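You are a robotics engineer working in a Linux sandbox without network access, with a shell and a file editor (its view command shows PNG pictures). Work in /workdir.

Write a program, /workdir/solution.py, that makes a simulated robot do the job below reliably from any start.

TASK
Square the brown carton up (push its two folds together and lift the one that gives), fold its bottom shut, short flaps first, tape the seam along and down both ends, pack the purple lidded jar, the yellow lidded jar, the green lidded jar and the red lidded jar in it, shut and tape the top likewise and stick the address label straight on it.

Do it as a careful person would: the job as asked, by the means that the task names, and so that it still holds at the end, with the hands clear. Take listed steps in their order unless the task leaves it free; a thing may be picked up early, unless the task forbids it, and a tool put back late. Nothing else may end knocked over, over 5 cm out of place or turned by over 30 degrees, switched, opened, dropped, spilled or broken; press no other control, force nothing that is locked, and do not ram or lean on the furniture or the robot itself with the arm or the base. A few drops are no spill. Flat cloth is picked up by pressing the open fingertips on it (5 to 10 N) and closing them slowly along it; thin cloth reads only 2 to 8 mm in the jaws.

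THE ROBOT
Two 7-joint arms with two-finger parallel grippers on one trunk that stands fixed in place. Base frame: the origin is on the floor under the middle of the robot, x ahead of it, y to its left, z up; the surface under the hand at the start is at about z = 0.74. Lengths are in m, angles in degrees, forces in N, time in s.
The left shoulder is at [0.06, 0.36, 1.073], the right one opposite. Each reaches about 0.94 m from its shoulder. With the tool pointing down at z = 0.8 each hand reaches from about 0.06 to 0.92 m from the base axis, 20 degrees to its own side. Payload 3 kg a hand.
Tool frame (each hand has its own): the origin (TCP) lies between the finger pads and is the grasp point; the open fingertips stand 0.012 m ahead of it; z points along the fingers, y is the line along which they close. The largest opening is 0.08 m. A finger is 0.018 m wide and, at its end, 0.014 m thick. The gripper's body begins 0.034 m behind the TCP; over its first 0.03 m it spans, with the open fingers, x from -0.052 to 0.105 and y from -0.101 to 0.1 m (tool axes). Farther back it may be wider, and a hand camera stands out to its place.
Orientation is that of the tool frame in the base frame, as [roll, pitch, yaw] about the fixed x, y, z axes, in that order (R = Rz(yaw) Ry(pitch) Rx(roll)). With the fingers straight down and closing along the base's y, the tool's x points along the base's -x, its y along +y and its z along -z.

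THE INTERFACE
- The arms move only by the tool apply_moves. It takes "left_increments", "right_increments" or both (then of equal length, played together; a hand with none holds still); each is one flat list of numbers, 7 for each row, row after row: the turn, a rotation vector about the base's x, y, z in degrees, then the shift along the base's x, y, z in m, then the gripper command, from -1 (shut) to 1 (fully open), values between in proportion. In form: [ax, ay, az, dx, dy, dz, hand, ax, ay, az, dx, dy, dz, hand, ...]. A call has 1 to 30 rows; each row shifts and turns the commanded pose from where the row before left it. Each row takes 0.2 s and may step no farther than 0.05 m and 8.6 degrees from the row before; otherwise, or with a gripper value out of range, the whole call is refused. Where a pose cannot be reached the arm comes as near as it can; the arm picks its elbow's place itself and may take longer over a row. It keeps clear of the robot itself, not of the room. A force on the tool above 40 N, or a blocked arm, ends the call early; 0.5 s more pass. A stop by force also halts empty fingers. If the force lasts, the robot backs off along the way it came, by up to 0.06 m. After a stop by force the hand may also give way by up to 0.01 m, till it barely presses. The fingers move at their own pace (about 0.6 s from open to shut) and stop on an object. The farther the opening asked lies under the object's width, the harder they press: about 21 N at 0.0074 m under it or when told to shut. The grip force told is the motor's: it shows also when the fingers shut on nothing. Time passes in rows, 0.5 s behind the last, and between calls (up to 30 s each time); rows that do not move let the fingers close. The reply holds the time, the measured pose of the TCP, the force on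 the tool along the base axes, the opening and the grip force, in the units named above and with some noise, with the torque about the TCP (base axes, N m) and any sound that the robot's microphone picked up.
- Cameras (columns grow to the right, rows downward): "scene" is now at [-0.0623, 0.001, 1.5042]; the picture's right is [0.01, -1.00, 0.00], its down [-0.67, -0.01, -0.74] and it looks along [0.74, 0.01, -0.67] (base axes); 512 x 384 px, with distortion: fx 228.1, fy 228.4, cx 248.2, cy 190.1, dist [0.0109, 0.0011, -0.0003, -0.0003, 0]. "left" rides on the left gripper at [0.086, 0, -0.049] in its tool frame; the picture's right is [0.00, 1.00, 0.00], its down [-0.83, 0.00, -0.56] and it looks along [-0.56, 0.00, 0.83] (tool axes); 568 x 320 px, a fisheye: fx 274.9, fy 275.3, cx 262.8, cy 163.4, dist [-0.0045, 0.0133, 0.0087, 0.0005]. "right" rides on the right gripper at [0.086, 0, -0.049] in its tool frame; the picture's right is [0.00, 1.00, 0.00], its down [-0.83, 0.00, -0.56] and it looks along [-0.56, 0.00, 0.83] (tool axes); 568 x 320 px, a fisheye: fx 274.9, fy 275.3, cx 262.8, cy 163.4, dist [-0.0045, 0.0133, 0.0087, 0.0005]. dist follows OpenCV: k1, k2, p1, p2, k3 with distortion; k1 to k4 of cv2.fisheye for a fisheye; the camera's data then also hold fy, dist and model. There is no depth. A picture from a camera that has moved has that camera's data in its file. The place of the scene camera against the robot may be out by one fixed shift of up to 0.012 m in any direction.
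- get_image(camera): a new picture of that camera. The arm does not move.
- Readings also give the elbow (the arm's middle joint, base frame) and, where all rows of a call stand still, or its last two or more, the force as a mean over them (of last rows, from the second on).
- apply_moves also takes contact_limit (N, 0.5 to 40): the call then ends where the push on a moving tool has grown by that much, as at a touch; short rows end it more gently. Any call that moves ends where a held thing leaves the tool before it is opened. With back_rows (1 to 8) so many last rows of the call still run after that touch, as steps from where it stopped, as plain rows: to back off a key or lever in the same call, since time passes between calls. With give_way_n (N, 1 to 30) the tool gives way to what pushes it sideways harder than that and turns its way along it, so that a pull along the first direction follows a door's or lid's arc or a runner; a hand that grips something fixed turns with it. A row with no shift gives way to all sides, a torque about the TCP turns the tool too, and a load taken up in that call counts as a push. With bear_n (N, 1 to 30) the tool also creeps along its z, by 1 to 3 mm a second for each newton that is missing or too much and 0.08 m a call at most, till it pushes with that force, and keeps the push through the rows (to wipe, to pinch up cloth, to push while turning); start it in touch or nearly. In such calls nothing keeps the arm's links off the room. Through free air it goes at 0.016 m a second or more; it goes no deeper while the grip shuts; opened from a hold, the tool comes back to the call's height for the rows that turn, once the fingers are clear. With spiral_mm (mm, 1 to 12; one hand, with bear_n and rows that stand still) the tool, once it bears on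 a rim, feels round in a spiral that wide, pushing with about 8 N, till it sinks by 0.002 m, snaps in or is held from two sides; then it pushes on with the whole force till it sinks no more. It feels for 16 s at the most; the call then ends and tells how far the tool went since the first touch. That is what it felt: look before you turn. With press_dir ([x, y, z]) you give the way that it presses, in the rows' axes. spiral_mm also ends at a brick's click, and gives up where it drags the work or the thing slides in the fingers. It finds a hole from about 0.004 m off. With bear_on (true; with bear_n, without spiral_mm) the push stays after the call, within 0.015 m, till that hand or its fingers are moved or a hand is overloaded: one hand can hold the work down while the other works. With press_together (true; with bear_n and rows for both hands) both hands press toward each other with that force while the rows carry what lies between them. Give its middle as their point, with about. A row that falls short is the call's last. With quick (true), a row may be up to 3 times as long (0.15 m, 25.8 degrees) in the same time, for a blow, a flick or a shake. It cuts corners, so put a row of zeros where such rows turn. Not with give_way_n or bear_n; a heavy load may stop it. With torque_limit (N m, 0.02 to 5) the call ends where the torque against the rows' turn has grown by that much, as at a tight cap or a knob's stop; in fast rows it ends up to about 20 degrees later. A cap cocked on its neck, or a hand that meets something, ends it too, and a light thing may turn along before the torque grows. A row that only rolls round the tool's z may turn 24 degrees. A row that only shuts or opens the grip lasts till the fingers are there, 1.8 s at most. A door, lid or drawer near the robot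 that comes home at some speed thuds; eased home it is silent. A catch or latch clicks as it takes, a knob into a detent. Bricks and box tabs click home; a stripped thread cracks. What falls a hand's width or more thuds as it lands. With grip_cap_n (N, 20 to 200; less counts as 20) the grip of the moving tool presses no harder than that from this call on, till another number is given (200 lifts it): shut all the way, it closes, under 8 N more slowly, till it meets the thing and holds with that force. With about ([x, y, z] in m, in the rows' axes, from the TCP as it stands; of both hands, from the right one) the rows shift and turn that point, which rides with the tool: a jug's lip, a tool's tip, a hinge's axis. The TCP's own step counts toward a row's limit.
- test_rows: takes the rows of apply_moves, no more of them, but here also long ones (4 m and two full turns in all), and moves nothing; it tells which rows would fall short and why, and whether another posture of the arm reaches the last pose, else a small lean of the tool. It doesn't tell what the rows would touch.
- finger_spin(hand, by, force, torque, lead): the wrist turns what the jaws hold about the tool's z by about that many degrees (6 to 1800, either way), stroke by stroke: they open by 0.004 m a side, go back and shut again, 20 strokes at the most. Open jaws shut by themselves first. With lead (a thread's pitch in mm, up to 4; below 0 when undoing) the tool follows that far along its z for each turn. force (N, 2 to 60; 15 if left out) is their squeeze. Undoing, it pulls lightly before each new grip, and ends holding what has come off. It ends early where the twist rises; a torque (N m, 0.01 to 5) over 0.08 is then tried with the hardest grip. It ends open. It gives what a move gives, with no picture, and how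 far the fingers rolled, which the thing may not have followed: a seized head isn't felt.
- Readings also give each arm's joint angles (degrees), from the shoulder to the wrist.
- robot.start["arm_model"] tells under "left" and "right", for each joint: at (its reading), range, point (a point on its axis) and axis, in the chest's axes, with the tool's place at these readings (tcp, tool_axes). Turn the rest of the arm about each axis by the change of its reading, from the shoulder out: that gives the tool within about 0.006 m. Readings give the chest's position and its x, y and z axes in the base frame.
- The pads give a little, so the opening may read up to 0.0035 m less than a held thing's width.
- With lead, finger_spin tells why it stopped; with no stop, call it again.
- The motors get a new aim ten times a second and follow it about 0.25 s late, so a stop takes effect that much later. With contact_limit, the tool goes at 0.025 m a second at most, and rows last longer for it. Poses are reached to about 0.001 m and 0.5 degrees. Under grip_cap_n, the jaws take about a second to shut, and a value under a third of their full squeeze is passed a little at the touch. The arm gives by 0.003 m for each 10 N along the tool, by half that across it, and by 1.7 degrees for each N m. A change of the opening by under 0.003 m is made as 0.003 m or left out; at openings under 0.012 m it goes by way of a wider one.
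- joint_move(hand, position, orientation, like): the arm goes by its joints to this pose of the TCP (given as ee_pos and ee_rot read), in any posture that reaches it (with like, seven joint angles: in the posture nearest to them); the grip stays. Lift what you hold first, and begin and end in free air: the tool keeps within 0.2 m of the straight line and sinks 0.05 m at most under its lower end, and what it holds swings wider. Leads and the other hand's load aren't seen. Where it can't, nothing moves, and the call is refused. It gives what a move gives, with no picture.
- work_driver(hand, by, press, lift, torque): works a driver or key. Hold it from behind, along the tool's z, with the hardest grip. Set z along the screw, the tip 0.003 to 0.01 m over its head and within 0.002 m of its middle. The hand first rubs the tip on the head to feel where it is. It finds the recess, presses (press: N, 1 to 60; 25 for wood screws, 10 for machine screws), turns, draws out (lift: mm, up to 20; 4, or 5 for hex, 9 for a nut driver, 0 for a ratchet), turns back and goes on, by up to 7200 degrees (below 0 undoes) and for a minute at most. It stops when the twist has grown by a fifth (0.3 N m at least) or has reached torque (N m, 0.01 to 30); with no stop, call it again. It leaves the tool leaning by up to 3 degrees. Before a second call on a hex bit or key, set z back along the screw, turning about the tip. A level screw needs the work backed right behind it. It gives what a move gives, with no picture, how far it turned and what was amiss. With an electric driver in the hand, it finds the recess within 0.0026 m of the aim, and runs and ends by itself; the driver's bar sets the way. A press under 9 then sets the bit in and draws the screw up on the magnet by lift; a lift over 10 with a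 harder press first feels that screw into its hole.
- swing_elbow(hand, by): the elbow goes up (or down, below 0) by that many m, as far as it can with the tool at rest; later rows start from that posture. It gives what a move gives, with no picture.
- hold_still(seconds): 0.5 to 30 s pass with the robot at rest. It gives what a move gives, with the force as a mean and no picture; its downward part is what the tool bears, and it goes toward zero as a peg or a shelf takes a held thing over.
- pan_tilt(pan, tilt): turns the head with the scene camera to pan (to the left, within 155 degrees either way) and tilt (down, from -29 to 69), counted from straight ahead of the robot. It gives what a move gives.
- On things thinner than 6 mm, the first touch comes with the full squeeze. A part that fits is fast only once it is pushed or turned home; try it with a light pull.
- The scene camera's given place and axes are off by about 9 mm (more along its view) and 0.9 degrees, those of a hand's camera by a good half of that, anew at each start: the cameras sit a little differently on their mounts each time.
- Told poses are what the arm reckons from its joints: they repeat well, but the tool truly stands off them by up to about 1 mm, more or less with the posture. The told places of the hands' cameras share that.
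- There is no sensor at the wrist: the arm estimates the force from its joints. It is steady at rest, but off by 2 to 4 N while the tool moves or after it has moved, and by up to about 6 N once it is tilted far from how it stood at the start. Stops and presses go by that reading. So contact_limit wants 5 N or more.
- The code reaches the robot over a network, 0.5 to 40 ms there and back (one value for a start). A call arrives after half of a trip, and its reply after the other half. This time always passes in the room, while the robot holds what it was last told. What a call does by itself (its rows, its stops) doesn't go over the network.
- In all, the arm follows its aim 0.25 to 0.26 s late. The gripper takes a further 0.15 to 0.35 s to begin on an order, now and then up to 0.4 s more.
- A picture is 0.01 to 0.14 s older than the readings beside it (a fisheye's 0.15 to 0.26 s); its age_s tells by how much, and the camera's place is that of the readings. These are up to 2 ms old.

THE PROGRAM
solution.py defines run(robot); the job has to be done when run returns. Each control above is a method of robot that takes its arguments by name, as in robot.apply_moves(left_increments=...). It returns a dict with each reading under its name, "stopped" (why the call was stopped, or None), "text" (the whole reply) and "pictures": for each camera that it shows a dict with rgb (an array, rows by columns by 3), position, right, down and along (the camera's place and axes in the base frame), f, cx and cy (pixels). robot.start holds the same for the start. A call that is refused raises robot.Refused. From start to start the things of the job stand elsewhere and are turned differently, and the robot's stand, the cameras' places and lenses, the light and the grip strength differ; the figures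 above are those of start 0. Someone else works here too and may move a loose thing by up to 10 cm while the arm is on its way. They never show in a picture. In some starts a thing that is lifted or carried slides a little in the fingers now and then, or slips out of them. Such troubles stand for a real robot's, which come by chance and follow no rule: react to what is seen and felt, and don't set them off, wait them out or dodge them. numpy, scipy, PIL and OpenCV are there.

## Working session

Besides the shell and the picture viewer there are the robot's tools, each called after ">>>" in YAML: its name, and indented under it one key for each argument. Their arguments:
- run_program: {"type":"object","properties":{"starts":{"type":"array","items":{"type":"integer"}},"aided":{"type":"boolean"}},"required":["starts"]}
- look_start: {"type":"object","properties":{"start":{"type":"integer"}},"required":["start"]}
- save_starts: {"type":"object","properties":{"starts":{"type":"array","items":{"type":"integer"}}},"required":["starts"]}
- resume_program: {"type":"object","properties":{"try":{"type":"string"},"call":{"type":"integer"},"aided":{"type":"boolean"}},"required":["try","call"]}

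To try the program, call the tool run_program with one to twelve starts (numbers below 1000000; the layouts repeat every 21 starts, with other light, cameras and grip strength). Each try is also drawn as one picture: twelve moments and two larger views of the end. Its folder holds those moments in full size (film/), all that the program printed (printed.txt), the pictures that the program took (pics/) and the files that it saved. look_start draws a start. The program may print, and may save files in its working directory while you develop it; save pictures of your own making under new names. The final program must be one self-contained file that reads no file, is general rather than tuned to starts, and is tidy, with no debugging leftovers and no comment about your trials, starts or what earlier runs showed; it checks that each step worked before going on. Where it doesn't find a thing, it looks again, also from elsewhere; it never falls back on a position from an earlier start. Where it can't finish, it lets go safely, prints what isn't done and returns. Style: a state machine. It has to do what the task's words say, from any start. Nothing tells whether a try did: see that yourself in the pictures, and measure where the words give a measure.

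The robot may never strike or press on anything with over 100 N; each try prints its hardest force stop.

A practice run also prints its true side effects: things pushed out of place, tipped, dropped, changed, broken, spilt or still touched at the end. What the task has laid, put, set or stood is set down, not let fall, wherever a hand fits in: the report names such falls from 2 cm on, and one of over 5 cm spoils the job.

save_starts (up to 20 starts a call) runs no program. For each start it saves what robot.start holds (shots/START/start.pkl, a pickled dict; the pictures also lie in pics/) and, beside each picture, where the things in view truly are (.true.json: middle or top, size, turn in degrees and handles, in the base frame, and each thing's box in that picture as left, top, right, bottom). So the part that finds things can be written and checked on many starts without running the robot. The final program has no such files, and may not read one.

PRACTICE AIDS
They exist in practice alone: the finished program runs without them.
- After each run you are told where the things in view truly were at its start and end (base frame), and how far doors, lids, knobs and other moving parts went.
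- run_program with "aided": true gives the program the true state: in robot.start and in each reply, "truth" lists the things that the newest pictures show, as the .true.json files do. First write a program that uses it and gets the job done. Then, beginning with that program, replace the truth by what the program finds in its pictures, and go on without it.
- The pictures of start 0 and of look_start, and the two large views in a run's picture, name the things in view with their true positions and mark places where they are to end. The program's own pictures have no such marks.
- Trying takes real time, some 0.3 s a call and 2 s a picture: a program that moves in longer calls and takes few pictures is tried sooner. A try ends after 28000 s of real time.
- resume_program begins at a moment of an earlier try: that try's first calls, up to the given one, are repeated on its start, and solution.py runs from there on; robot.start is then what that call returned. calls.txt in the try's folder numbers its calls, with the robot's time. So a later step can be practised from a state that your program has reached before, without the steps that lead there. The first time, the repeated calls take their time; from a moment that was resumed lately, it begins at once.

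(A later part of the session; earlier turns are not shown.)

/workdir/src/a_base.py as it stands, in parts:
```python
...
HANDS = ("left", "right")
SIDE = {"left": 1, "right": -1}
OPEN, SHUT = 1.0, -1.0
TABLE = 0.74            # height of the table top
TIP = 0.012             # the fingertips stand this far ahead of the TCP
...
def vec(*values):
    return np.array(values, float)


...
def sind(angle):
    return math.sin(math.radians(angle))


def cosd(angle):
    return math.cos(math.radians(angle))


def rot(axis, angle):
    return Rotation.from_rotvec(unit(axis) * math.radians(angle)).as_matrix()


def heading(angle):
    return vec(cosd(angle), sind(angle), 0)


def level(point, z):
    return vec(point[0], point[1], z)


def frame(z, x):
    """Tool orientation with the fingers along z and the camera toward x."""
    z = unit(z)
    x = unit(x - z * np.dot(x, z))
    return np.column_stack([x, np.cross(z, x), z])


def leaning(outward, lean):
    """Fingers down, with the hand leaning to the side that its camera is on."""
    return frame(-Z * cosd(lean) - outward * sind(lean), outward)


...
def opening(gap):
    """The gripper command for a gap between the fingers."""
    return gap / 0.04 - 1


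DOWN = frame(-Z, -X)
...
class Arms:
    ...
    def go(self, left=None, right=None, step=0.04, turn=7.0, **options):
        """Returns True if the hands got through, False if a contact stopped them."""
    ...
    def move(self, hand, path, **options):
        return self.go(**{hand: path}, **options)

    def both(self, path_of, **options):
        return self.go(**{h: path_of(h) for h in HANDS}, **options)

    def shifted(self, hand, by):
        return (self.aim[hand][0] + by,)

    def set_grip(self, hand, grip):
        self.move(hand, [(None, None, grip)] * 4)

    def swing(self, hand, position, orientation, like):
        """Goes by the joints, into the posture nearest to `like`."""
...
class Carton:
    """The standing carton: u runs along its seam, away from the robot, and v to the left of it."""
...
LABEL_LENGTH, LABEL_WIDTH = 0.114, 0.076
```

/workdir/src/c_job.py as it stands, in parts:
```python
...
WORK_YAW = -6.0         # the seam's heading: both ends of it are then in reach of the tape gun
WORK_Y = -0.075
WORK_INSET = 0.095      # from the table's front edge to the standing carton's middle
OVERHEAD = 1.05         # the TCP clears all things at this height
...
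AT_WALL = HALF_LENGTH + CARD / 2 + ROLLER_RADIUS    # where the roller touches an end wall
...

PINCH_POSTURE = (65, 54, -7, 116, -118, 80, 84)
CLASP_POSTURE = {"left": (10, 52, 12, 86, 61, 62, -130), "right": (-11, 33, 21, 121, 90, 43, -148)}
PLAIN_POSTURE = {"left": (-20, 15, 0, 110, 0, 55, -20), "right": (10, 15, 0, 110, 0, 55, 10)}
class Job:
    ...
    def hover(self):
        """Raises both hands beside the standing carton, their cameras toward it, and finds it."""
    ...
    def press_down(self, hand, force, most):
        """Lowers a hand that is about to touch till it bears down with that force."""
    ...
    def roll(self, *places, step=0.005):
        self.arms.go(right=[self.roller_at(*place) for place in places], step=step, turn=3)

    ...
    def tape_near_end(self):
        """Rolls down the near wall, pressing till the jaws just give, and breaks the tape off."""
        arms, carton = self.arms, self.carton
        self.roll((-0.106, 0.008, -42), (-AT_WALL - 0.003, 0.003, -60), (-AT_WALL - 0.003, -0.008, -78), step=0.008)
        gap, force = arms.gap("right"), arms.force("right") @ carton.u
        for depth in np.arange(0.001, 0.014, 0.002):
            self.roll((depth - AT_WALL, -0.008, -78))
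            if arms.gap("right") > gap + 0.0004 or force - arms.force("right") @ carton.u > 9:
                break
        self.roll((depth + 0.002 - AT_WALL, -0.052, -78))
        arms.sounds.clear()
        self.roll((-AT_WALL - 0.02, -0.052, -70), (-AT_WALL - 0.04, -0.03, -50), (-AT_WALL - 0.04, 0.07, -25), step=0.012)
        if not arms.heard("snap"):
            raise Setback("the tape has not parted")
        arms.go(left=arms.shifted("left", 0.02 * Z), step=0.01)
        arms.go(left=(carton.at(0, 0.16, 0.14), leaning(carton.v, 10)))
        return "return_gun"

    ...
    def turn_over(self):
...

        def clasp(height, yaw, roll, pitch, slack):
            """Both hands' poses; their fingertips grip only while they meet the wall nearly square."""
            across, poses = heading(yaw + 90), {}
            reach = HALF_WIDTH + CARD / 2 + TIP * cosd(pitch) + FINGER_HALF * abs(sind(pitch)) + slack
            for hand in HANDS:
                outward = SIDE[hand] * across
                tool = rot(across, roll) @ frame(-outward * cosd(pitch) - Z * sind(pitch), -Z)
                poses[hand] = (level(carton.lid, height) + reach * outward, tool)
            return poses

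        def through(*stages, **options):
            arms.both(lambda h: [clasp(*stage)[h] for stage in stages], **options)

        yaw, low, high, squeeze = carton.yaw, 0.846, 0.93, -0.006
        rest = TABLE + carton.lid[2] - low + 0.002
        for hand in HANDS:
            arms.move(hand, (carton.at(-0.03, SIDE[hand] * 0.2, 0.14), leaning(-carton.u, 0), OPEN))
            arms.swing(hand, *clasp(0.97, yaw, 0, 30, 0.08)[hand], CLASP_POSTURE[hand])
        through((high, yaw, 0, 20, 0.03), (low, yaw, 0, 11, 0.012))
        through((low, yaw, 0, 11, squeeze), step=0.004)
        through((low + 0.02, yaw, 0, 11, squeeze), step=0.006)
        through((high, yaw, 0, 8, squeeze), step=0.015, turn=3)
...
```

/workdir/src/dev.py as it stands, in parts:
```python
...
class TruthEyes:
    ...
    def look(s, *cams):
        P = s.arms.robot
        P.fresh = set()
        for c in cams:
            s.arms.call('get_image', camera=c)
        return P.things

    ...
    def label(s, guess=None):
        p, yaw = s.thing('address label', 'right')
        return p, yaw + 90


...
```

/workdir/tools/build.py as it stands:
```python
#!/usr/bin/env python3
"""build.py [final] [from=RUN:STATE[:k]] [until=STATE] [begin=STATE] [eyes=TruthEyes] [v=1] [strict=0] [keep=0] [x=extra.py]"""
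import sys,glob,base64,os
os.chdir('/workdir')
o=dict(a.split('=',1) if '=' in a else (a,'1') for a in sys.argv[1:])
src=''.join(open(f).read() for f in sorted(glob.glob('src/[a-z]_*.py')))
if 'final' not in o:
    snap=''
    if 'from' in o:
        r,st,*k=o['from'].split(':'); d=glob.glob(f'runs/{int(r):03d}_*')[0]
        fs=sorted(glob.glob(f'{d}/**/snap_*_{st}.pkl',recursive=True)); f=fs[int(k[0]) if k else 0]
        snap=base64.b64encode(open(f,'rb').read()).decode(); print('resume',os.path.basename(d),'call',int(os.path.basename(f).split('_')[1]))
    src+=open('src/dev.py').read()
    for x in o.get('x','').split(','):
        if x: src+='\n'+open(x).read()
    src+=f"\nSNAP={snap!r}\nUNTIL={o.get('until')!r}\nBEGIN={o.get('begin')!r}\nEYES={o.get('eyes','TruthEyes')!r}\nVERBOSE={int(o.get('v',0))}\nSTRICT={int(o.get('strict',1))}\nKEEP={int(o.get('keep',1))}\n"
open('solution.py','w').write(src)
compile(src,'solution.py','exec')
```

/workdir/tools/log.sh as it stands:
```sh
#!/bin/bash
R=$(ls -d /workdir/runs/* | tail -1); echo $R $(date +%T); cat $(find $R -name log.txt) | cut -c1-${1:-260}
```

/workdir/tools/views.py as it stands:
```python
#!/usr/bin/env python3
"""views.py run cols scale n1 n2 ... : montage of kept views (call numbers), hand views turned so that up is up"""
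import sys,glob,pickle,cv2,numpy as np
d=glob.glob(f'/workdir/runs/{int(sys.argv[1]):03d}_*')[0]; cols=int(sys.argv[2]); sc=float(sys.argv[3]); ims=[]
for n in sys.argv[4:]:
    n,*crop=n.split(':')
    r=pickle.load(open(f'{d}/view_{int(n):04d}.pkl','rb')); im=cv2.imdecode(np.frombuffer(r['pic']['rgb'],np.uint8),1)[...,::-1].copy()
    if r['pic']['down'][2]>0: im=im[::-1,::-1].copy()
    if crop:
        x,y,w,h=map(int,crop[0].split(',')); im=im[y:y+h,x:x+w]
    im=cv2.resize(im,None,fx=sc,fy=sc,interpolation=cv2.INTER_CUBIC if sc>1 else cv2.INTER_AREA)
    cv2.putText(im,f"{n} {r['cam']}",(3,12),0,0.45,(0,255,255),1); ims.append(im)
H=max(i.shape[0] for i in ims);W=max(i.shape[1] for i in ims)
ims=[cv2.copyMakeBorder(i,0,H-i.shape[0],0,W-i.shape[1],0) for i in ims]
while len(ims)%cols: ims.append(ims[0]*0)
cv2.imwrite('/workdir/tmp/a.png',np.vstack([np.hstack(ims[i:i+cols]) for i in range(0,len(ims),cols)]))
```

View /workdir/tmp/a.png

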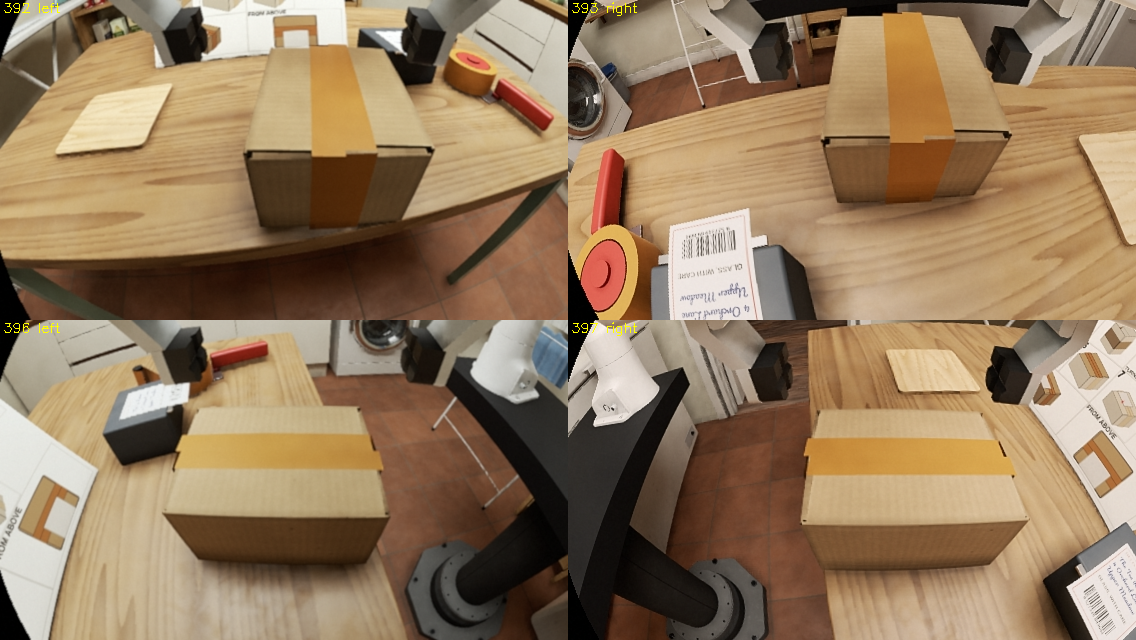

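```bash
cd /workdir && python3 tools/views.py 52 2 4 392:270,120,140,120 393:290,110,140,120; grep -n "heard\|rip" runs/052_start0/printed.txt | head; cat exp/tl.py
```

```text
F0=[np.zeros(3),0.0,0.0]
def gq(self,tag):
    a=self.arms; c=self.carton; f=a.force('right')-F0[0]; t=a.torque('right')
    e=(a.pose('right')[0]-a.aim['right'][0])*1000
    log(f"      {tag} Fu {f@c.u:.1f} Fv {f@c.v:.1f} Fz {f[2]:.1f} Tv {t@c.v-F0[1]:.2f} gap {a.gap('right')*1000:.1f} err {e@c.u:.1f} {e[2]:.1f} q{r1(a.reading['right_joint angles'],None)} {' '.join(a.sounds)}")
    h=list(a.sounds); a.sounds.clear(); return ' '.join(h)
SLID=[0.0]
def rat(self,u,z,a,th=0,yaw=0,v=0):
    c=self.carton
    gun = rot(Z,yaw) @ frame(-c.v, -(Z * cosd(a) + c.u * sind(a)))
    return c.at(u/1000, v/1000, z/1000) + gun @ (GUN_HOLD - GUN_ROLLER - SLID[0]*X), gun @ rot(Y, -GUN_DROOP) @ DOWN @ rot(Z,th)
def roll(self,u,z,a,th=0,step=0.005,turn=3,yaw=0,v=0,idle=3):
    self.arms.go(right=[rat(self,u,z,a,th,yaw,v)]+[()]*idle, step=step, turn=turn); return gq(self,(u,z,a,th))
def zero(self):
    self.arms.wait(1.5); F0[0]=self.arms.force('right'); F0[1]=self.arms.torque('right')@self.carton.v; F0[2]=self.arms.torque('right')[2]
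def gunpose(self,*cams):
    T=self.eyes.look(*cams); g=T.get('red tape gun'); p,R=self.arms.pose('right')
    G=R@(rot(Y, -GUN_DROOP) @ DOWN).T
    log('      GUN off (gun axes, mm)',r1(G.T@(vec(*g['centre'])-(p-G@GUN_HOLD))*1000),g['yaw'],g['tilt'], 'fresh' if 'red tape gun' in self.arms.robot.fresh else 'stale')
def rehold(self):
    arms,carton=self.arms,self.carton
    tool = leaning(carton.v, 40)
    rim = carton.at(0.02, 0.055, 0) - tool @ vec(FINGER_HALF, 0, TIP)
    arms.go(left=arms.shifted("left", 0.02 * Z), step=0.01)
    arms.go(left=[arms.shifted("left", 0.06 * Z), (carton.at(-0.08, 0.12, 0.1), rot(Z, -45) @ arms.aim["left"][1]),
                  (rim + 0.05 * Z + 0.04 * carton.v, tool), (rim + 0.008 * Z,)])
    self.press_down("left", 22, 0.035)
```

View /workdir/tmp/a.png

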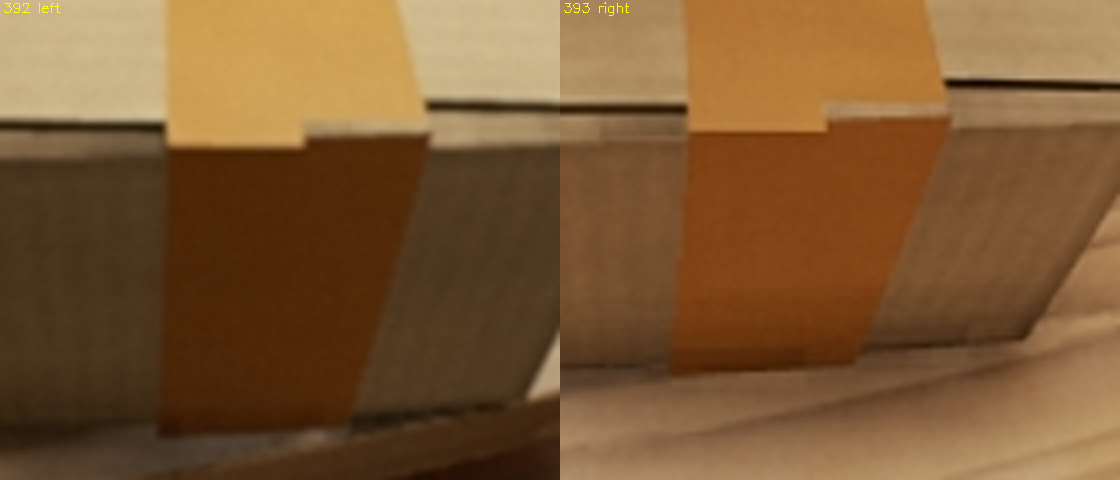

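```bash
cd /workdir
cat > exp/l1.py <<'E'
def fetch_label(self):
    arms=self.arms
    middle,yaw=self.eyes.label()
    ahead=heading(yaw); left=heading(yaw+90)
    def tool(pitch): return frame(ahead*cosd(pitch)-Z*sind(pitch),-left)
    def at(x,z,pitch): return (middle+x*ahead+z*Z-TIP*tool(pitch)[:,2],tool(pitch))
    x0=-LABEL_LENGTH/2+0.018
    arms.go(left=(vec(0.79,-0.12,0.90),leaning(Y,40)),right=[(vec(0.6,-0.33,1.0),rot(Z,90)@DOWN,opening(0.03)),at(x0-0.04,0.06,35)])
    arms.go(right=at(x0-0.035,0.002,35),step=0.02)
    self.eyes.look('left','right')
    arms.go(right=at(x0,0.002,35),step=0.008)
    self.eyes.look('left','right')
    arms.set_grip('right',SHUT)
    self.eyes.look('left','right'); self.eyes.label()
    for x,z in ((0,0.015),(0.005,0.04),(0.01,0.07),(0.0,0.11),(-0.03,0.15)):
        arms.go(right=at(x0+x,z,35),step=0.005)
        self.eyes.look('left'); self.eyes.label()
    return 'stick_label'
Job.fetch_label=fetch_label
E
tools/build.py from=52:fetch_label until=stick_label x=exp/l1.py v=1
```

```text
resume 052_start0 call 397
```

>>> resume_program:
  try: "052_start0"
  call: 397
  aided: true

```text
start 0: the program ran to its end; ended at 702 s after 5 calls; force stops 0; side effects: none; picture: runs/053_start0/film.png
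truly, at the start (base frame, m): brown carton middle [0.713, 0.023, 0.742], turned -82.0 degrees; purple lidded jar middle [0.771, 0.291, 0.782], turned -103.0 degrees; brown carton inside top [0.669, 0.017, 0.813], turned -82.0 degrees; yellow lidded jar middle [0.763, 0.201, 0.782], turned -85.0 degrees; green lidded jar middle [0.857, 0.283, 0.782], turned -90.0 degrees; red lidded jar middle [0.849, 0.193, 0.782], turned -107.0 degrees; address label middle [0.826, -0.281, 0.815], turned -85.0 degrees; brown carton back bottom flap middle [0.646, -0.127, 0.751], turned to 0.0 degrees (shut 90.0, open 0.0); brown carton back wall middle [0.732, -0.115, 0.751], turned to 178.0 degrees (shut 90.0, open 0.0); label feeder middle [0.852, -0.278, 0.777], turned -85.0 degrees; brown carton back top flap middle [0.817, -0.104, 0.751], turned to 0.0 degrees (shut 90.0, open 0.0); brown carton front bottom flap middle [0.627, 0.012, 0.742], turned to 0.0 degrees (shut 90.0, open 0.0); red tape gun middle [0.762, -0.451, 0.769], turned 14.0 degrees; brown carton left bottom flap middle [0.628, 0.037, 0.748], turned to 0.0 degrees (shut 90.0, open 0.0)
truly, at the end (base frame, m): brown carton middle [0.643, -0.163, 0.792], turned 169.0 degrees; red lidded jar middle [0.694, -0.071, 0.779], turned -17.0 degrees; address label middle [0.826, -0.281, 0.815], turned -85.0 degrees; brown carton left top flap middle [0.714, -0.105, 0.839], turned to 90.0 degrees (shut 90.0, open 0.0); brown carton left wall middle [0.749, -0.111, 0.792], turned to 87.3 degrees (shut 90.0, open 0.0); brown carton front top flap middle [0.65, -0.128, 0.843], turned to 90.3 degrees (shut 90.0, open 0.0); brown carton back top flap middle [0.658, -0.056, 0.843], turned to 90.3 degrees (shut 90.0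, open 0.0); brown carton left bottom flap middle [0.714, -0.105, 0.745], turned to 89.7 degrees (shut 90.0, open 0.0); brown carton back wall middle [0.665, -0.021, 0.792], turned to 92.7 degrees (shut 90.0, open 0.0); brown carton right top flap middle [0.595, -0.078, 0.839], turned to 90.0 degrees (shut 90.0, open 0.0); label feeder middle [0.852, -0.278, 0.777], turned -85.0 degrees; brown carton right wall middle [0.559, -0.073, 0.792], turned to 87.3 degrees (shut 90.0, open 0.0); parcel leaflet middle [1.065, -0.012, 0.873], turned -94.0 degrees; red tape gun middle [0.769, -0.45, 0.769], turned 14.0 degrees; parcel board middle [0.81, 0.242, 0.745], turned -95.0 degrees
truly, parts that move: brown carton back bottom flap turns from 90 (shut) to 0 (open) degrees: 0 at the start, 0 to 0 on the way, 0 at the end; brown carton back wall turns from 90 (shut) to 0 (open) degrees: 178 at the start, 92.7 to 178 on the way, 92.7 at the end; brown carton back top flap turns from 90 (shut) to 0 (open) degrees: 0 at the start, 0 to 90.3 on the way, 90.3 at the end; brown carton front bottom flap turns from 90 (shut) to 0 (open) degrees: 0 at the start, 0 to 0 on the way, 0 at the end; brown carton left bottom flap turns from 90 (shut) to 0 (open) degrees: 0 at the start, 0 to 89.7 on the way, 89.7 at the end; brown carton front top flap turns from 90 (shut) to 0 (open) degrees: 41.4 at the start, 41.4 to 90.4 on the way, 90.3 at the end; brown carton right top flap turns from 90 (shut) to 0 (open) degrees: 88.3 at the start, 88.3 to 90 on the way, 90 at the end; brown carton left top flap turns from 90 (shut) to 0 (open) degrees: 88.4 at the start, 88.4 to 90 on the way, 90 at the end
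```

```bash
cd /workdir && tools/log.sh 250; ls runs/053*/view* | sed 's/.*view_//' | tr '\n' ' '
```

```text
/workdir/runs/053_start0 00:17:38
== fetch_label (after call 397)
   SEEN address label [0.826, -0.281, 0.815] -85.0 0
399 t702 fetch_label:941 |L [783,-116,907] F[0.8,0.6,-0.5] g80.1 q[16,79,41,30,-4,59,-69] |R [601,-327,999] F[1.4,-1.5,1.0] g29.6 q[-76,37,88,122,-43,63,-57] >> left hand out of reach, approached as far as the arm can: row 6 (row 6: the arm is stretc
SETBACK fetch_label the left hand fell short of its aim
0398.pkl 0400.pkl 0401.pkl 0402.pkl 
```

```bash
cd /workdir && sed -i 's/left=(vec(0.79,-0.12,0.90),leaning(Y,40))/left=(vec(0.73,-0.12,0.91),leaning(heading(105),42))/' exp/l1.py && tools/build.py from=52:fetch_label until=stick_label x=exp/l1.py v=1
```

```text
resume 052_start0 call 397
```

>>> resume_program:
  try: "052_start0"
  call: 397
  aided: true

```text
start 0: the program ran to its end; ended at 718 s after 27 calls; force stops 0; side effects: jam label is still touched; picture: runs/054_start0/film.png
truly, at the start (base frame, m): brown carton middle [0.713, 0.023, 0.742], turned -82.0 degrees; purple lidded jar middle [0.771, 0.291, 0.782], turned -103.0 degrees; brown carton inside top [0.669, 0.017, 0.813], turned -82.0 degrees; yellow lidded jar middle [0.763, 0.201, 0.782], turned -85.0 degrees; green lidded jar middle [0.857, 0.283, 0.782], turned -90.0 degrees; red lidded jar middle [0.849, 0.193, 0.782], turned -107.0 degrees; address label middle [0.826, -0.281, 0.815], turned -85.0 degrees; brown carton back bottom flap middle [0.646, -0.127, 0.751], turned to 0.0 degrees (shut 90.0, open 0.0); brown carton back wall middle [0.732, -0.115, 0.751], turned to 178.0 degrees (shut 90.0, open 0.0); label feeder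 middle [0.852, -0.278, 0.777], turned -85.0 degrees; brown carton back top flap middle [0.817, -0.104, 0.751], turned to 0.0 degrees (shut 90.0, open 0.0); brown carton front bottom flap middle [0.627, 0.012, 0.742], turned to 0.0 degrees (shut 90.0, open 0.0); red tape gun middle [0.762, -0.451, 0.769], turned 14.0 degrees; brown carton left bottom flap middle [0.628, 0.037, 0.748], turned to 0.0 degrees (shut 90.0, open 0.0)
truly, at the end (base frame, m): brown carton middle [0.643, -0.163, 0.792], turned 169.0 degrees; address label middle [0.782, -0.285, 0.936], turned -85.0 degrees; brown carton left top flap middle [0.714, -0.105, 0.839], turned to 90.0 degrees (shut 90.0, open 0.0); brown carton front top flap middle [0.65, -0.128, 0.843], turned to 90.3 degrees (shut 90.0, open 0.0); brown carton back top flap middle [0.658, -0.056, 0.843], turned to 90.3 degrees (shut 90.0, open 0.0); brown carton left wall middle [0.749, -0.111, 0.792], turned to 87.3 degrees (shut 90.0, open 0.0); brown carton right top flap middle [0.595, -0.078, 0.839], turned to 90.0 degrees (shut 90.0, open 0.0); brown carton back wall middle [0.665, -0.021, 0.792], turned to 92.7 degrees (shut 90.0, open 0.0); brown carton front bottom flap middle [0.65, -0.128, 0.742], turned to 90.0 degrees (shut 90.0, open 0.0); brown carton right wall middle [0.559, -0.073, 0.792], turned to 87.3 degrees (shut 90.0, open 0.0); label feeder middle [0.852, -0.278, 0.777], turned -85.0 degrees; red tape gun middle [0.769, -0.45, 0.769], turned 14.0 degrees; parcel leaflet middle [1.065, -0.012, 0.873], turned -94.0 degrees; parcel board middle [0.81, 0.242, 0.745], turned -95.0 degrees
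truly, parts that move: brown carton back bottom flap turns from 90 (shut) to 0 (open) degrees: 0 at the start, 0 to 0 on the way, 0 at the end; brown carton back wall turns from 90 (shut) to 0 (open) degrees: 178 at the start, 92.7 to 178 on the way, 92.7 at the end; brown carton back top flap turns from 90 (shut) to 0 (open) degrees: 0 at the start, 0 to 90.3 on the way, 90.3 at the end; brown carton front bottom flap turns from 90 (shut) to 0 (open) degrees: 0 at the start, 0 to 90 on the way, 90 at the end; brown carton left bottom flap turns from 90 (shut) to 0 (open) degrees: 0 at the start, 0 to 0 on the way, 0 at the end; brown carton front top flap turns from 90 (shut) to 0 (open) degrees: 90.3 at the start, 90.3 to 90.3 on the way, 90.3 at the end; brown carton right top flap turns from 90 (shut) to 0 (open) degrees: 90 at the start, 90 to 90 on the way, 90 at the end; brown carton left top flap turns from 90 (shut) to 0 (open) degrees: 90 at the start, 90 to 90 on the way, 90 at the end
```

```bash
cd /workdir && tools/log.sh 250; ls runs/054*/view* | sed 's/.*view_//' | tr '\n' ' '
```

```text
/workdir/runs/054_start0 00:19:25
== fetch_label (after call 397)
   SEEN address label [0.826, -0.281, 0.815] -85.0 0
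399 t703 fetch_label:941 |L [730,-121,914] F[1.7,-0.1,-1.4] g80.1 q[4,58,41,79,-2,23,-53] |R [738,-285,881] F[0.8,-1.7,-0.9] g29.6 q[-52,55,59,111,-145,28,15]
400 t704 fetch_label:942 |R [743,-284,823] F[0.4,-0.3,0.1] g29.6 q[-49,63,56,108,-153,30,17]
403 t706 fetch_label:944 |R [779,-282,823] F[-2.3,-1.0,-0.9] g29.6 q[-44,65,54,99,-149,27,13]
406 t708 fetch_label:946 |R [781,-281,830] F[4.3,0.8,13.8] g1.8 q[-45,65,54,99,-150,27,14] T[-0.3,-0.54,-0.3]
   SEEN address label [0.828, -0.28, 0.824] -85.0 0
410 t709 fetch_label:949 |R [778,-282,835] F[-1.0,-1.6,-1.3] g0.5 q[-45,64,54,100,-148,26,13]
   SEEN address label [0.825, -0.281, 0.828] -85.0 5
413 t711 fetch_label:949 |R [784,-281,861] F[-0.6,-0.5,-1.6] g0.5 q[-44,60,54,100,-143,25,11]
   SEEN address label [0.828, -0.281, 0.841] -85.0 27
416 t713 fetch_label:949 |R [788,-280,892] F[-2.8,-0.4,-1.0] g0.5 q[-45,58,55,100,-138,24,8]
   SEEN address label [0.822, -0.28, 0.857] -85.0 47
419 t715 fetch_label:949 |R [779,-282,931] F[-1.7,-1.3,0.0] g0.5 q[-47,51,56,104,-133,22,7]
   SEEN address label [0.813, -0.282, 0.896] -85.0 47
422 t718 fetch_label:949 |R [749,-284,970] F[0.5,0.9,-0.9] g0.5 q[-52,43,60,111,-130,21,8]
   SEEN address label [0.782, -0.285, 0.936] -85.0 47
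== stick_label (after call 424)
0398.pkl 0401.pkl 0402.pkl 0404.pkl 0405.pkl 0407.pkl 0408.pkl 0409.pkl 0411.pkl 0412.pkl 0414.pkl 0415.pkl 0417.pkl 0418.pkl 0420.pkl 0421.pkl 0423.pkl 0424.pkl 
```

```bash
cd /workdir && python3 tools/views.py 54 3 1.3 401:130,0,310,220 404:130,0,310,220 407:130,0,310,220 411:130,0,310,220 414:130,0,310,220 417:130,0,310,220 402:130,50,310,220 408:130,50,310,220 424:130,50,310,220
```

```text
(no output)
```

View /workdir/tmp/a.png

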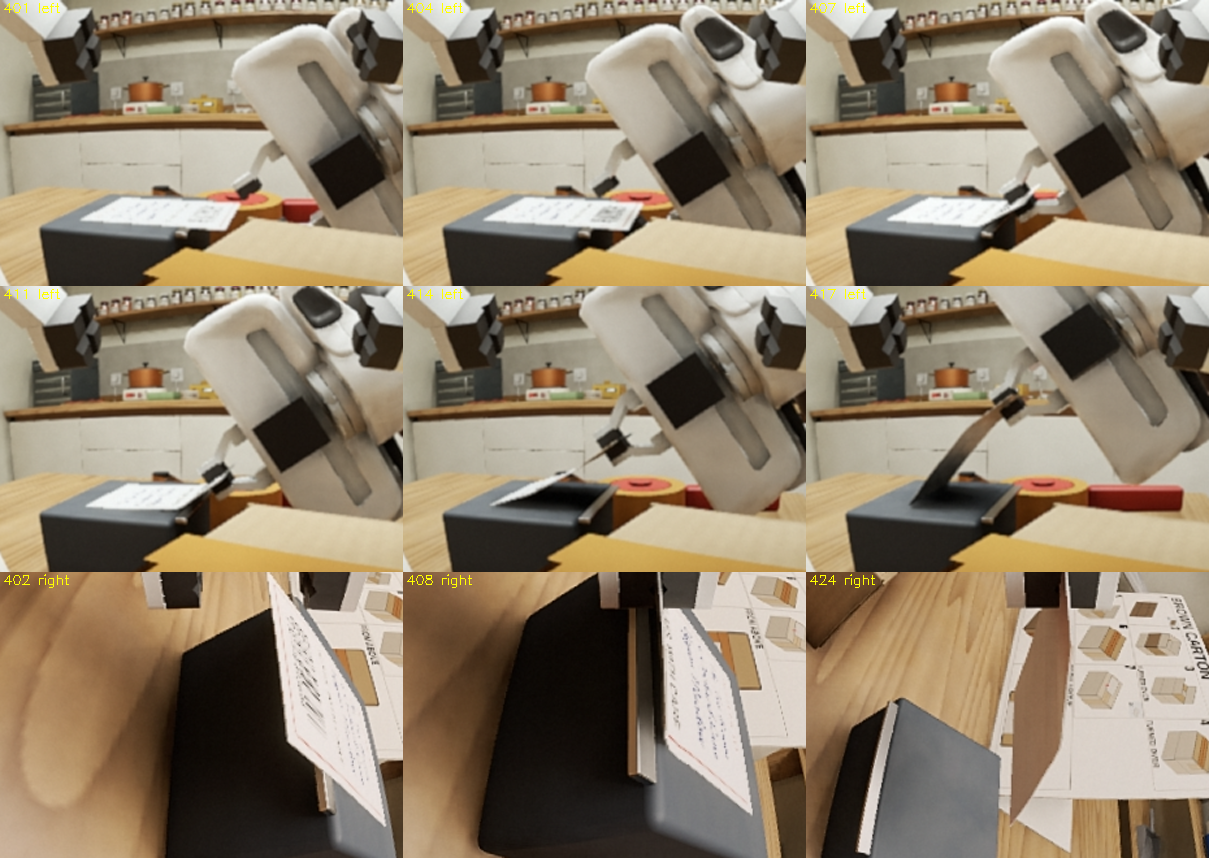

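```bash
cd /workdir && cat > exp/l1.py <<'E'
def fetch_label(self):
    arms=self.arms
    middle,yaw=self.eyes.label()
    ahead=heading(yaw); left=heading(yaw+90)
    def tool(pitch): return frame(ahead*cosd(pitch)-Z*sind(pitch),-left)
    def at(x,z,pitch): return (middle+x*ahead+z*Z-TIP*tool(pitch)[:,2],tool(pitch))
    x0=-LABEL_LENGTH/2+0.014
    arms.go(right=[(vec(0.6,-0.33,1.0),rot(Z,90)@DOWN,opening(0.03)),at(x0-0.04,0.06,35)])
    arms.go(right=at(x0-0.035,0.004,35),step=0.02)
    arms.go(right=at(x0,0.004,35),step=0.008)
    arms.set_grip('right',SHUT)
    arms.go(right=[at(x0+x,z,35) for x,z in ((0,0.015),(0.005,0.04),(0.01,0.07),(0.0,0.11),(-0.03,0.15))],step=0.008)
    self.eyes.label()
    return 'stick_label'
def stick_label(self):
    arms,c=self.arms,self.carton
    tool=frame(c.u*cosd(35)-Z*sind(35),-c.v)
    def at(u,z): return (c.at(u,-0.018,z)-TIP*tool[:,2],tool)
    far=0.045
    arms.go(left=(c.at(0,0.14,0.06),leaning(c.v,40)),right=at(far-0.068,0.13))
    for du,z in ((0.068,0.085),(0.068,0.07),(0.082,0.05),(0.092,0.03),(0.0965,0.014)):
        arms.go(right=at(far-du,z),step=0.004)
        self.eyes.look('left'); self.eyes.label()
    press=rot(c.u,-12)@frame(-Z,c.u)
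    arms.go(left=[(c.at(0.06,0.14,0.08),press,SHUT),(c.at(0.045,-0.018,0.05),),(c.at(0.03,-0.018,0.022),)])
    self.press_down('left',6,0.015)
    self.eyes.label()
    arms.set_grip('right',opening(0.012))
    self.eyes.look('left'); self.eyes.label()
    for du,z in ((0.105,0.018),(0.12,0.02),(0.15,0.03)):
        arms.go(right=at(far-du,z),step=0.003)
        self.eyes.label()
    arms.go(left=arms.shifted('left',0.05*Z),right=at(far-0.2,0.12))
    arms.go(left=(c.at(0,0.14,0.06),leaning(c.v,40)))
    self.eyes.look('left'); self.eyes.label()
    return 'smooth_label'
Job.fetch_label=fetch_label
Job.stick_label=stick_label
E
tools/build.py from=52:fetch_label until=smooth_label x=exp/l1.py v=1
```

```text
resume 052_start0 call 397
```

>>> resume_program:
  try: "052_start0"
  call: 397
  aided: true

```text
start 0: the program ran to its end; ended at 747 s after 43 calls; force stops 0; side effects: none; picture: runs/055_start0/film.png
truly, at the start (base frame, m): brown carton middle [0.713, 0.023, 0.742], turned -82.0 degrees; purple lidded jar middle [0.771, 0.291, 0.782], turned -103.0 degrees; brown carton inside top [0.669, 0.017, 0.813], turned -82.0 degrees; yellow lidded jar middle [0.763, 0.201, 0.782], turned -85.0 degrees; green lidded jar middle [0.857, 0.283, 0.782], turned -90.0 degrees; red lidded jar middle [0.849, 0.193, 0.782], turned -107.0 degrees; address label middle [0.826, -0.281, 0.815], turned -85.0 degrees; brown carton back bottom flap middle [0.646, -0.127, 0.751], turned to 0.0 degrees (shut 90.0, open 0.0); brown carton back wall middle [0.732, -0.115, 0.751], turned to 178.0 degrees (shut 90.0, open 0.0); label feeder middle [0.852, -0.278, 0.777], turned -85.0 degrees; brown carton back top flap middle [0.817, -0.104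, 0.751], turned to 0.0 degrees (shut 90.0, open 0.0); brown carton front bottom flap middle [0.627, 0.012, 0.742], turned to 0.0 degrees (shut 90.0, open 0.0); red tape gun middle [0.762, -0.451, 0.769], turned 14.0 degrees; brown carton left bottom flap middle [0.628, 0.037, 0.748], turned to 0.0 degrees (shut 90.0, open 0.0)
truly, at the end (base frame, m): brown carton middle [0.643, -0.163, 0.792], turned 169.0 degrees; address label middle [0.638, -0.106, 0.845], turned -102.0 degrees; brown carton back top flap middle [0.658, -0.056, 0.843], turned to 90.3 degrees (shut 90.0, open 0.0); brown carton back wall middle [0.665, -0.021, 0.792], turned to 92.7 degrees (shut 90.0, open 0.0); brown carton right top flap middle [0.594, -0.078, 0.839], turned to 89.9 degrees (shut 90.0, open 0.0); brown carton front top flap middle [0.65, -0.128, 0.843], turned to 90.3 degrees (shut 90.0, open 0.0); brown carton right wall middle [0.559, -0.072, 0.792], turned to 87.3 degrees (shut 90.0, open 0.0); brown carton back bottom flap middle [0.658, -0.056, 0.742], turned to 90.0 degrees (shut 90.0, open 0.0); brown carton left wall middle [0.749, -0.111, 0.792], turned to 87.3 degrees (shut 90.0, open 0.0); parcel board middle [0.81, 0.242, 0.745], turned -95.0 degrees; parcel leaflet middle [1.065, -0.012, 0.873], turned -94.0 degrees; label feeder middle [0.852, -0.278, 0.777], turned -85.0 degrees
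truly, parts that move: brown carton back bottom flap turns from 90 (shut) to 0 (open) degrees: 0 at the start, 0 to 90 on the way, 90 at the end; brown carton back wall turns from 90 (shut) to 0 (open) degrees: 178 at the start, 92.7 to 178 on the way, 92.7 at the end; brown carton back top flap turns from 90 (shut) to 0 (open) degrees: 0 at the start, 0 to 90.3 on the way, 90.3 at the end; brown carton front bottom flap turns from 90 (shut) to 0 (open) degrees: 0 at the start, 0 to 90 on the way, 90 at the end; brown carton left bottom flap turns from 90 (shut) to 0 (open) degrees: 0 at the start, 0 to 0 on the way, 0 at the end; brown carton front top flap turns from 90 (shut) to 0 (open) degrees: 90.3 at the start, 90.3 to 90.3 on the way, 90.3 at the end; brown carton right top flap turns from 90 (shut) to 0 (open) degrees: 90 at the start, 89.9 to 90 on the way, 89.9 at the end; brown carton left top flap turns from 90 (shut) to 0 (open) degrees: 90 at the start, 89.9 to 90 on the way, 89.9 at the end
```

```bash
cd /workdir && tools/log.sh 250; ls runs/055*/view* | sed 's/.*view_//' | tr '\n' ' '
```

```text
/workdir/runs/055_start0 00:22:16
== fetch_label (after call 397)
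   SEEN address label [0.826, -0.281, 0.815] -85.0 0
399 t702 fetch_label:941 |R [736,-286,881] F[0.5,-0.7,0.2] g29.6 q[-52,55,59,112,-146,28,15]
400 t704 fetch_label:942 |R [741,-286,825] F[-0.8,-1.8,1.3] g29.6 q[-50,62,56,108,-153,30,17]
401 t705 fetch_label:943 |R [775,-282,824] F[-0.1,-1.1,-0.1] g29.6 q[-45,65,54,100,-149,27,14]
402 t707 fetch_label:944 |R [777,-283,830] F[0.4,-0.6,10.6] g2.6 q[-45,65,55,101,-150,28,14] T[-0.21,-0.66,-0.16]
403 t712 fetch_label:945 |R [745,-286,971] F[-0.1,-1.7,-1.6] g0.5 q[-53,42,60,112,-130,21,9]
   SEEN address label [0.782, -0.284, 0.934] -85.0 47
== stick_label (after call 404)
405 t715 stick_label:953 |L [681,43,910] F[1.6,2.4,-2.6] g80.1 q[-22,49,51,98,6,42,-90] |R [619,-101,980] F[-1.2,0.1,0.2] g0.5 q[-39,30,73,128,-110,55,29]
406 t718 stick_label:955 |R [619,-101,935] F[-1.3,0.7,1.6] g0.5 q[-33,35,67,128,-116,58,33]
   SEEN address label [0.656, -0.109, 0.898] -101.0 47
409 t719 stick_label:955 |R [619,-101,920] F[0.6,0.5,1.6] g0.5 q[-32,37,66,128,-119,59,34]
   SEEN address label [0.657, -0.11, 0.884] -101.0 46
412 t721 stick_label:955 |R [606,-99,900] F[-0.1,-1.2,2.0] g0.5 q[-30,38,64,129,-121,61,37]
   SEEN address label [0.651, -0.109, 0.873] -101.0 31
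415 t723 stick_label:955 |R [595,-96,880] F[-0.3,-1.2,-0.2] g0.5 q[-28,40,62,130,-122,63,39]
   SEEN address label [0.644, -0.107, 0.863] -101.0 18
418 t724 stick_label:955 |R [592,-96,864] F[2.9,-3.0,1.6] g0.5 q[-27,42,61,130,-124,65,40]
   SEEN address label [0.642, -0.107, 0.856] -102.0 1
421 t730 stick_label:958 |L [680,-116,870] F[1.0,0.3,-2.1] g0.0 q[8,64,46,65,-34,60,-143] NEAR [hands l.box-body 9]
422 t731 press_down:511 |L [681,-116,867] F[1.4,-0.3,-1.9] g0.0 q[8,65,46,65,-34,59,-143] NEAR [hands l.box-body 10]
423 t731 press_down:511 |L [681,-116,864] F[0.6,-0.2,-1.9] g0.0 q[8,65,46,65,-34,59,-143] NEAR [hands l.box-body 10]
424 t732 press_down:511 |L [680,-116,861] F[1.1,-0.3,-1.5] g0.0 q[8,65,46,65,-35,59,-143] NEAR [hands l.box-body 10]
425 t733 press_down:511 |L [680,-116,859] F[0.6,0.9,1.7] g0.0 q[8,66,46,65,-35,59,-143] NEAR [hands l.box-body 10]
426 t734 press_down:511 |L [680,-116,859] F[0.5,1.2,3.3] g0.0 q[8,66,46,65,-35,59,-143] NEAR [hands l.box-body 10]
   SEEN address label [0.641, -0.106, 0.856] -102.0 0
428 t735 stick_label:961 |R [593,-96,867] F[4.1,-2.8,6.4] g10.7 q[-27,42,61,130,-124,64,40] NEAR [hands r.body-box 11]
   SEEN address label [0.641, -0.106, 0.855] -102.0 0
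431 t737 stick_label:964 |R [583,-94,868] F[1.9,-3.7,2.4] g12.0 q[-27,41,62,132,-124,65,41] NEAR [hands r.body-box 11]
   SEEN address label [0.639, -0.106, 0.852] -102.0 0
433 t738 stick_label:964 |R [567,-91,870] F[2.3,-0.5,1.9] g12.5 q[-27,40,63,134,-122,65,42] NEAR [hands r.body-box 20]
   SEEN address label [0.638, -0.106, 0.845] -102.0 0
435 t741 stick_label:964 |R [538,-85,879] F[1.5,-1.6,1.1] g12.5 q[-28,37,67,138,-120,67,44]
   SEEN address label [0.638, -0.106, 0.845] -102.0 0
437 t743 stick_label:966 |L [680,-116,907] F[0.4,-0.1,-3.7] g0.0 q[8,62,47,65,-33,63,-143] |R [489,-75,970] F[0.7,-2.9,1.0] g12.5 q[-50,23,95,144,-103,61,39]
438 t747 stick_label:967 |L [682,44,909] F[1.3,-0.3,-3.6] g0.0 q[-23,50,52,98,4,42,-89]
   SEEN address label [0.638, -0.106, 0.845] -102.0 0
== smooth_label (after call 440)
0398.pkl 0404.pkl 0407.pkl 0408.pkl 0410.pkl 0411.pkl 0413.pkl 0414.pkl 0416.pkl 0417.pkl 0419.pkl 0420.pkl 0427.pkl 0429.pkl 0430.pkl 0432.pkl 0434.pkl 0436.pkl 0439.pkl 0440.pkl 
```

```bash
cd /workdir && python3 tools/views.py 55 3 1.3 407:130,0,310,220 410:130,0,310,220 413:130,0,310,220 416:130,0,310,220 419:130,0,310,220 439:130,0,310,220 429:130,0,310,220 434:130,50,310,220 436:130,50,310,220
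```

```text
(no output)
```

View /workdir/tmp/a.png

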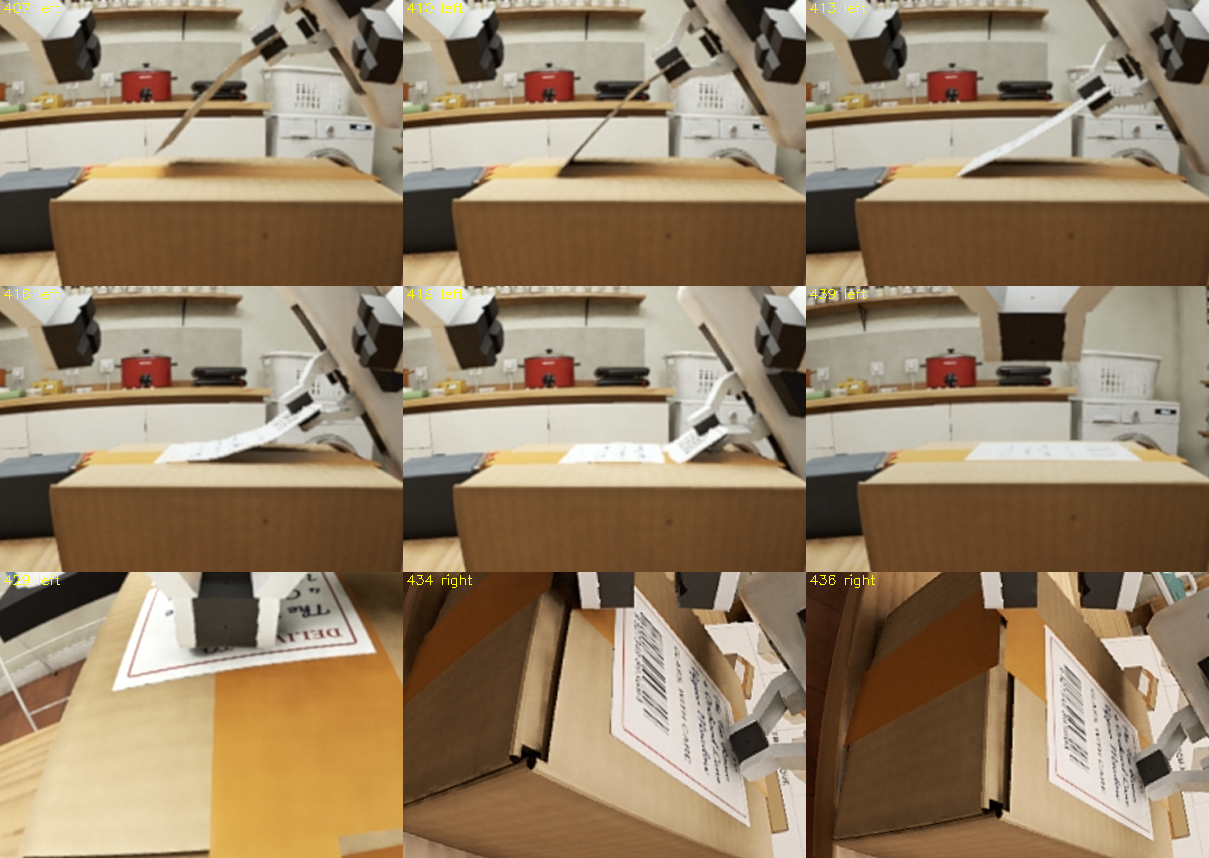

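```bash
cd /workdir
cat >> src/c_job.py <<'E'

    # ---- labelling

    def fetch_label(self):
        """Pinches the label's overhanging end and peels it off the feeder."""
        arms = self.arms
        arms.go(right=(vec(0.66, -0.29, 0.98), DOWN, OPEN))
        middle, yaw = self.eyes.label()
        ahead = heading(yaw)

        def tips(x, z, pitch=28):
            tool = frame(ahead * cosd(pitch) - Z * sind(pitch), -heading(yaw + 90))
            return middle + (x + LABEL_PINCH - LABEL_LENGTH / 2) * ahead + z * Z - TIP * tool[:, 2], tool

        arms.go(right=[(vec(0.6, -0.33, 1.0), rot(Z, 90) @ DOWN, opening(0.03)), tips(-0.04, 0.06)])
        arms.go(right=tips(-0.035, 0.003), step=0.02)
        arms.go(right=tips(0, 0.003), step=0.008)
        arms.set_grip("right", opening(0.016))
        arms.go(right=tips(0.002, 0.012), step=0.005)
        arms.set_grip("right", SHUT)
        arms.go(right=[tips(x, z, 35) for x, z in ((0.007, 0.04), (0.012, 0.07), (0, 0.11), (-0.03, 0.15))], step=0.008)
        return "lay_label"

    def lay_label(self):
        """Touches the hanging end down and rolls the label onto the lid; the left hand keeps it there."""
        arms, carton = self.arms, self.carton
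        tool = frame(carton.u * cosd(35) - Z * sind(35), -carton.v)
        end = LABEL_PLACE[0] + LABEL_LENGTH / 2

        def tips(back, z):
            return carton.at(end - back, LABEL_PLACE[1], z) - TIP * tool[:, 2], tool

        arms.go(right=tips(0.068, 0.13))
        arms.go(right=[tips(*place) for place in ((0.068, 0.07), (0.082, 0.05), (0.092, 0.03), (0.0965, 0.017))], step=0.004)
        press = rot(carton.u, -12) @ frame(-Z, carton.u)
        arms.go(left=[(carton.at(0.06, 0.14, 0.08), press, SHUT), (carton.at(end, LABEL_PLACE[1], 0.05),),
                      (carton.at(end - 0.013, LABEL_PLACE[1], 0.018),)])
        self.press_down("left", 8, 0.015)
        arms.set_grip("right", opening(0.014))
        arms.go(right=[tips(0.105, 0.019), tips(0.12, 0.02), tips(0.15, 0.03)], step=0.003)
        arms.go(left=arms.shifted("left", 0.05 * Z), right=tips(0.2, 0.12))
        arms.go(left=[(carton.at(0.03, 0.14, 0.12),), (carton.at(-0.03, 0.2, 0.14), leaning(carton.v, 5), OPEN)])
        return "smooth_label"

    def smooth_label(self):
        arms, carton = self.arms, self.carton
        tool = leaning(-carton.u, 0)
        arms.swing("right", carton.at(-0.06, -0.05, 0.14), tool, PLAIN_POSTURE["right"])
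        for gap in (0.004, 0.042):
            path = []
            for u in LABEL_PLACE[0] + np.linspace(1, -1, 7) * (LABEL_LENGTH / 2 - 0.008):
                path += [(carton.at(u, LABEL_PLACE[1], z), tool, opening(gap)) for z in (0.018, 0.005, 0.005, 0.018)]
            arms.go(right=(carton.at(0, LABEL_PLACE[1], 0.04), tool, opening(gap)))
            arms.go(right=path, step=0.005)
        self.hover()
        return "stand_clear"

    def stand_clear(self):
        self.arms.both(lambda h: (vec(0.5, SIDE[h] * 0.3, OVERHEAD), DOWN, OPEN))
        return "done"
E
python3 - <<'E'
s=open('/workdir/src/c_job.py').read()
s=s.replace('''PINCH_POSTURE =''','''LABEL_PINCH = 0.014
LABEL_PLACE = (-0.008, -0.018)

PINCH_POSTURE =''',1)
s=s.replace('''        self.roll((depth + 0.002 - AT_WALL, -0.052, -78))
''','''        for z in (-0.019, -0.03, -0.041, -0.052):
            self.roll((depth + 0.002 - AT_WALL, z, -78))
''')
# set the carton down on the work spot
s=s.replace('''        def clasp(height, yaw, roll, pitch, slack):
            """Both hands' poses; their fingertips grip only while they meet the wall nearly square."""
            across, poses = heading(yaw + 90), {}
''','''        goal = Carton(vec(self.edge + WORK_INSET - 0.005, WORK_Y, 0), WORK_YAW + 2, upright=True)

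        def clasp(height, place, roll, pitch, slack):
            """Both hands' poses; their fingertips grip only while they meet the wall nearly square."""
            across, poses = place.v, {}
''')
s=s.replace("poses[hand] = (level(carton.lid, height) + reach * outward, tool)","poses[hand] = (level(place.lid, height) + reach * outward, tool)")
old=s[s.index("        yaw, low, high, squeeze = carton.yaw"):s.index("        for hand in HANDS:\n            arms.swing(hand, carton.at(-0.03, SIDE[hand] * 0.2, 0.17)")]
new='''        low, high, squeeze = 0.846, 0.93, -0.006
        rest = TABLE + carton.lid[2] - low + 0.003
        for hand in HANDS:
            arms.move(hand, (carton.at(-0.03, SIDE[hand] * 0.2, 0.14), leaning(-carton.u, 0), OPEN))
            arms.swing(hand, *clasp(0.97, carton, 0, 30, 0.08)[hand], CLASP_POSTURE[hand])
        through((high, carton, 0, 20, 0.03), (low, carton, 0, 11, 0.012))
        through((low, carton, 0, 11, squeeze), step=0.004)
        through((low + 0.02, carton, 0, 11, squeeze), step=0.006)
        through((high, goal, 0, 8, squeeze), step=0.015, turn=3)
        through(*[(high, goal, roll, 8 - 16 * roll / 180, squeeze) for roll in range(5, 181, 5)], turn=5.1)
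        through((rest + 0.015, goal, 180, -11, squeeze), step=0.015)
        through((rest, goal, 180, -11, squeeze), step=0.004)
        through((rest, goal, 180, -11, 0.01), step=0.004)
        through((rest + 0.03, goal, 180, -30, 0.03), (rest + 0.16, goal, 180, -35, 0.1))
        self.carton = carton = goal
'''
s=s.replace(old,new)
open('/workdir/src/c_job.py','w').write(s)
E
tools/build.py from=52:fetch_label
```

```text
resume 052_start0 call 397
```

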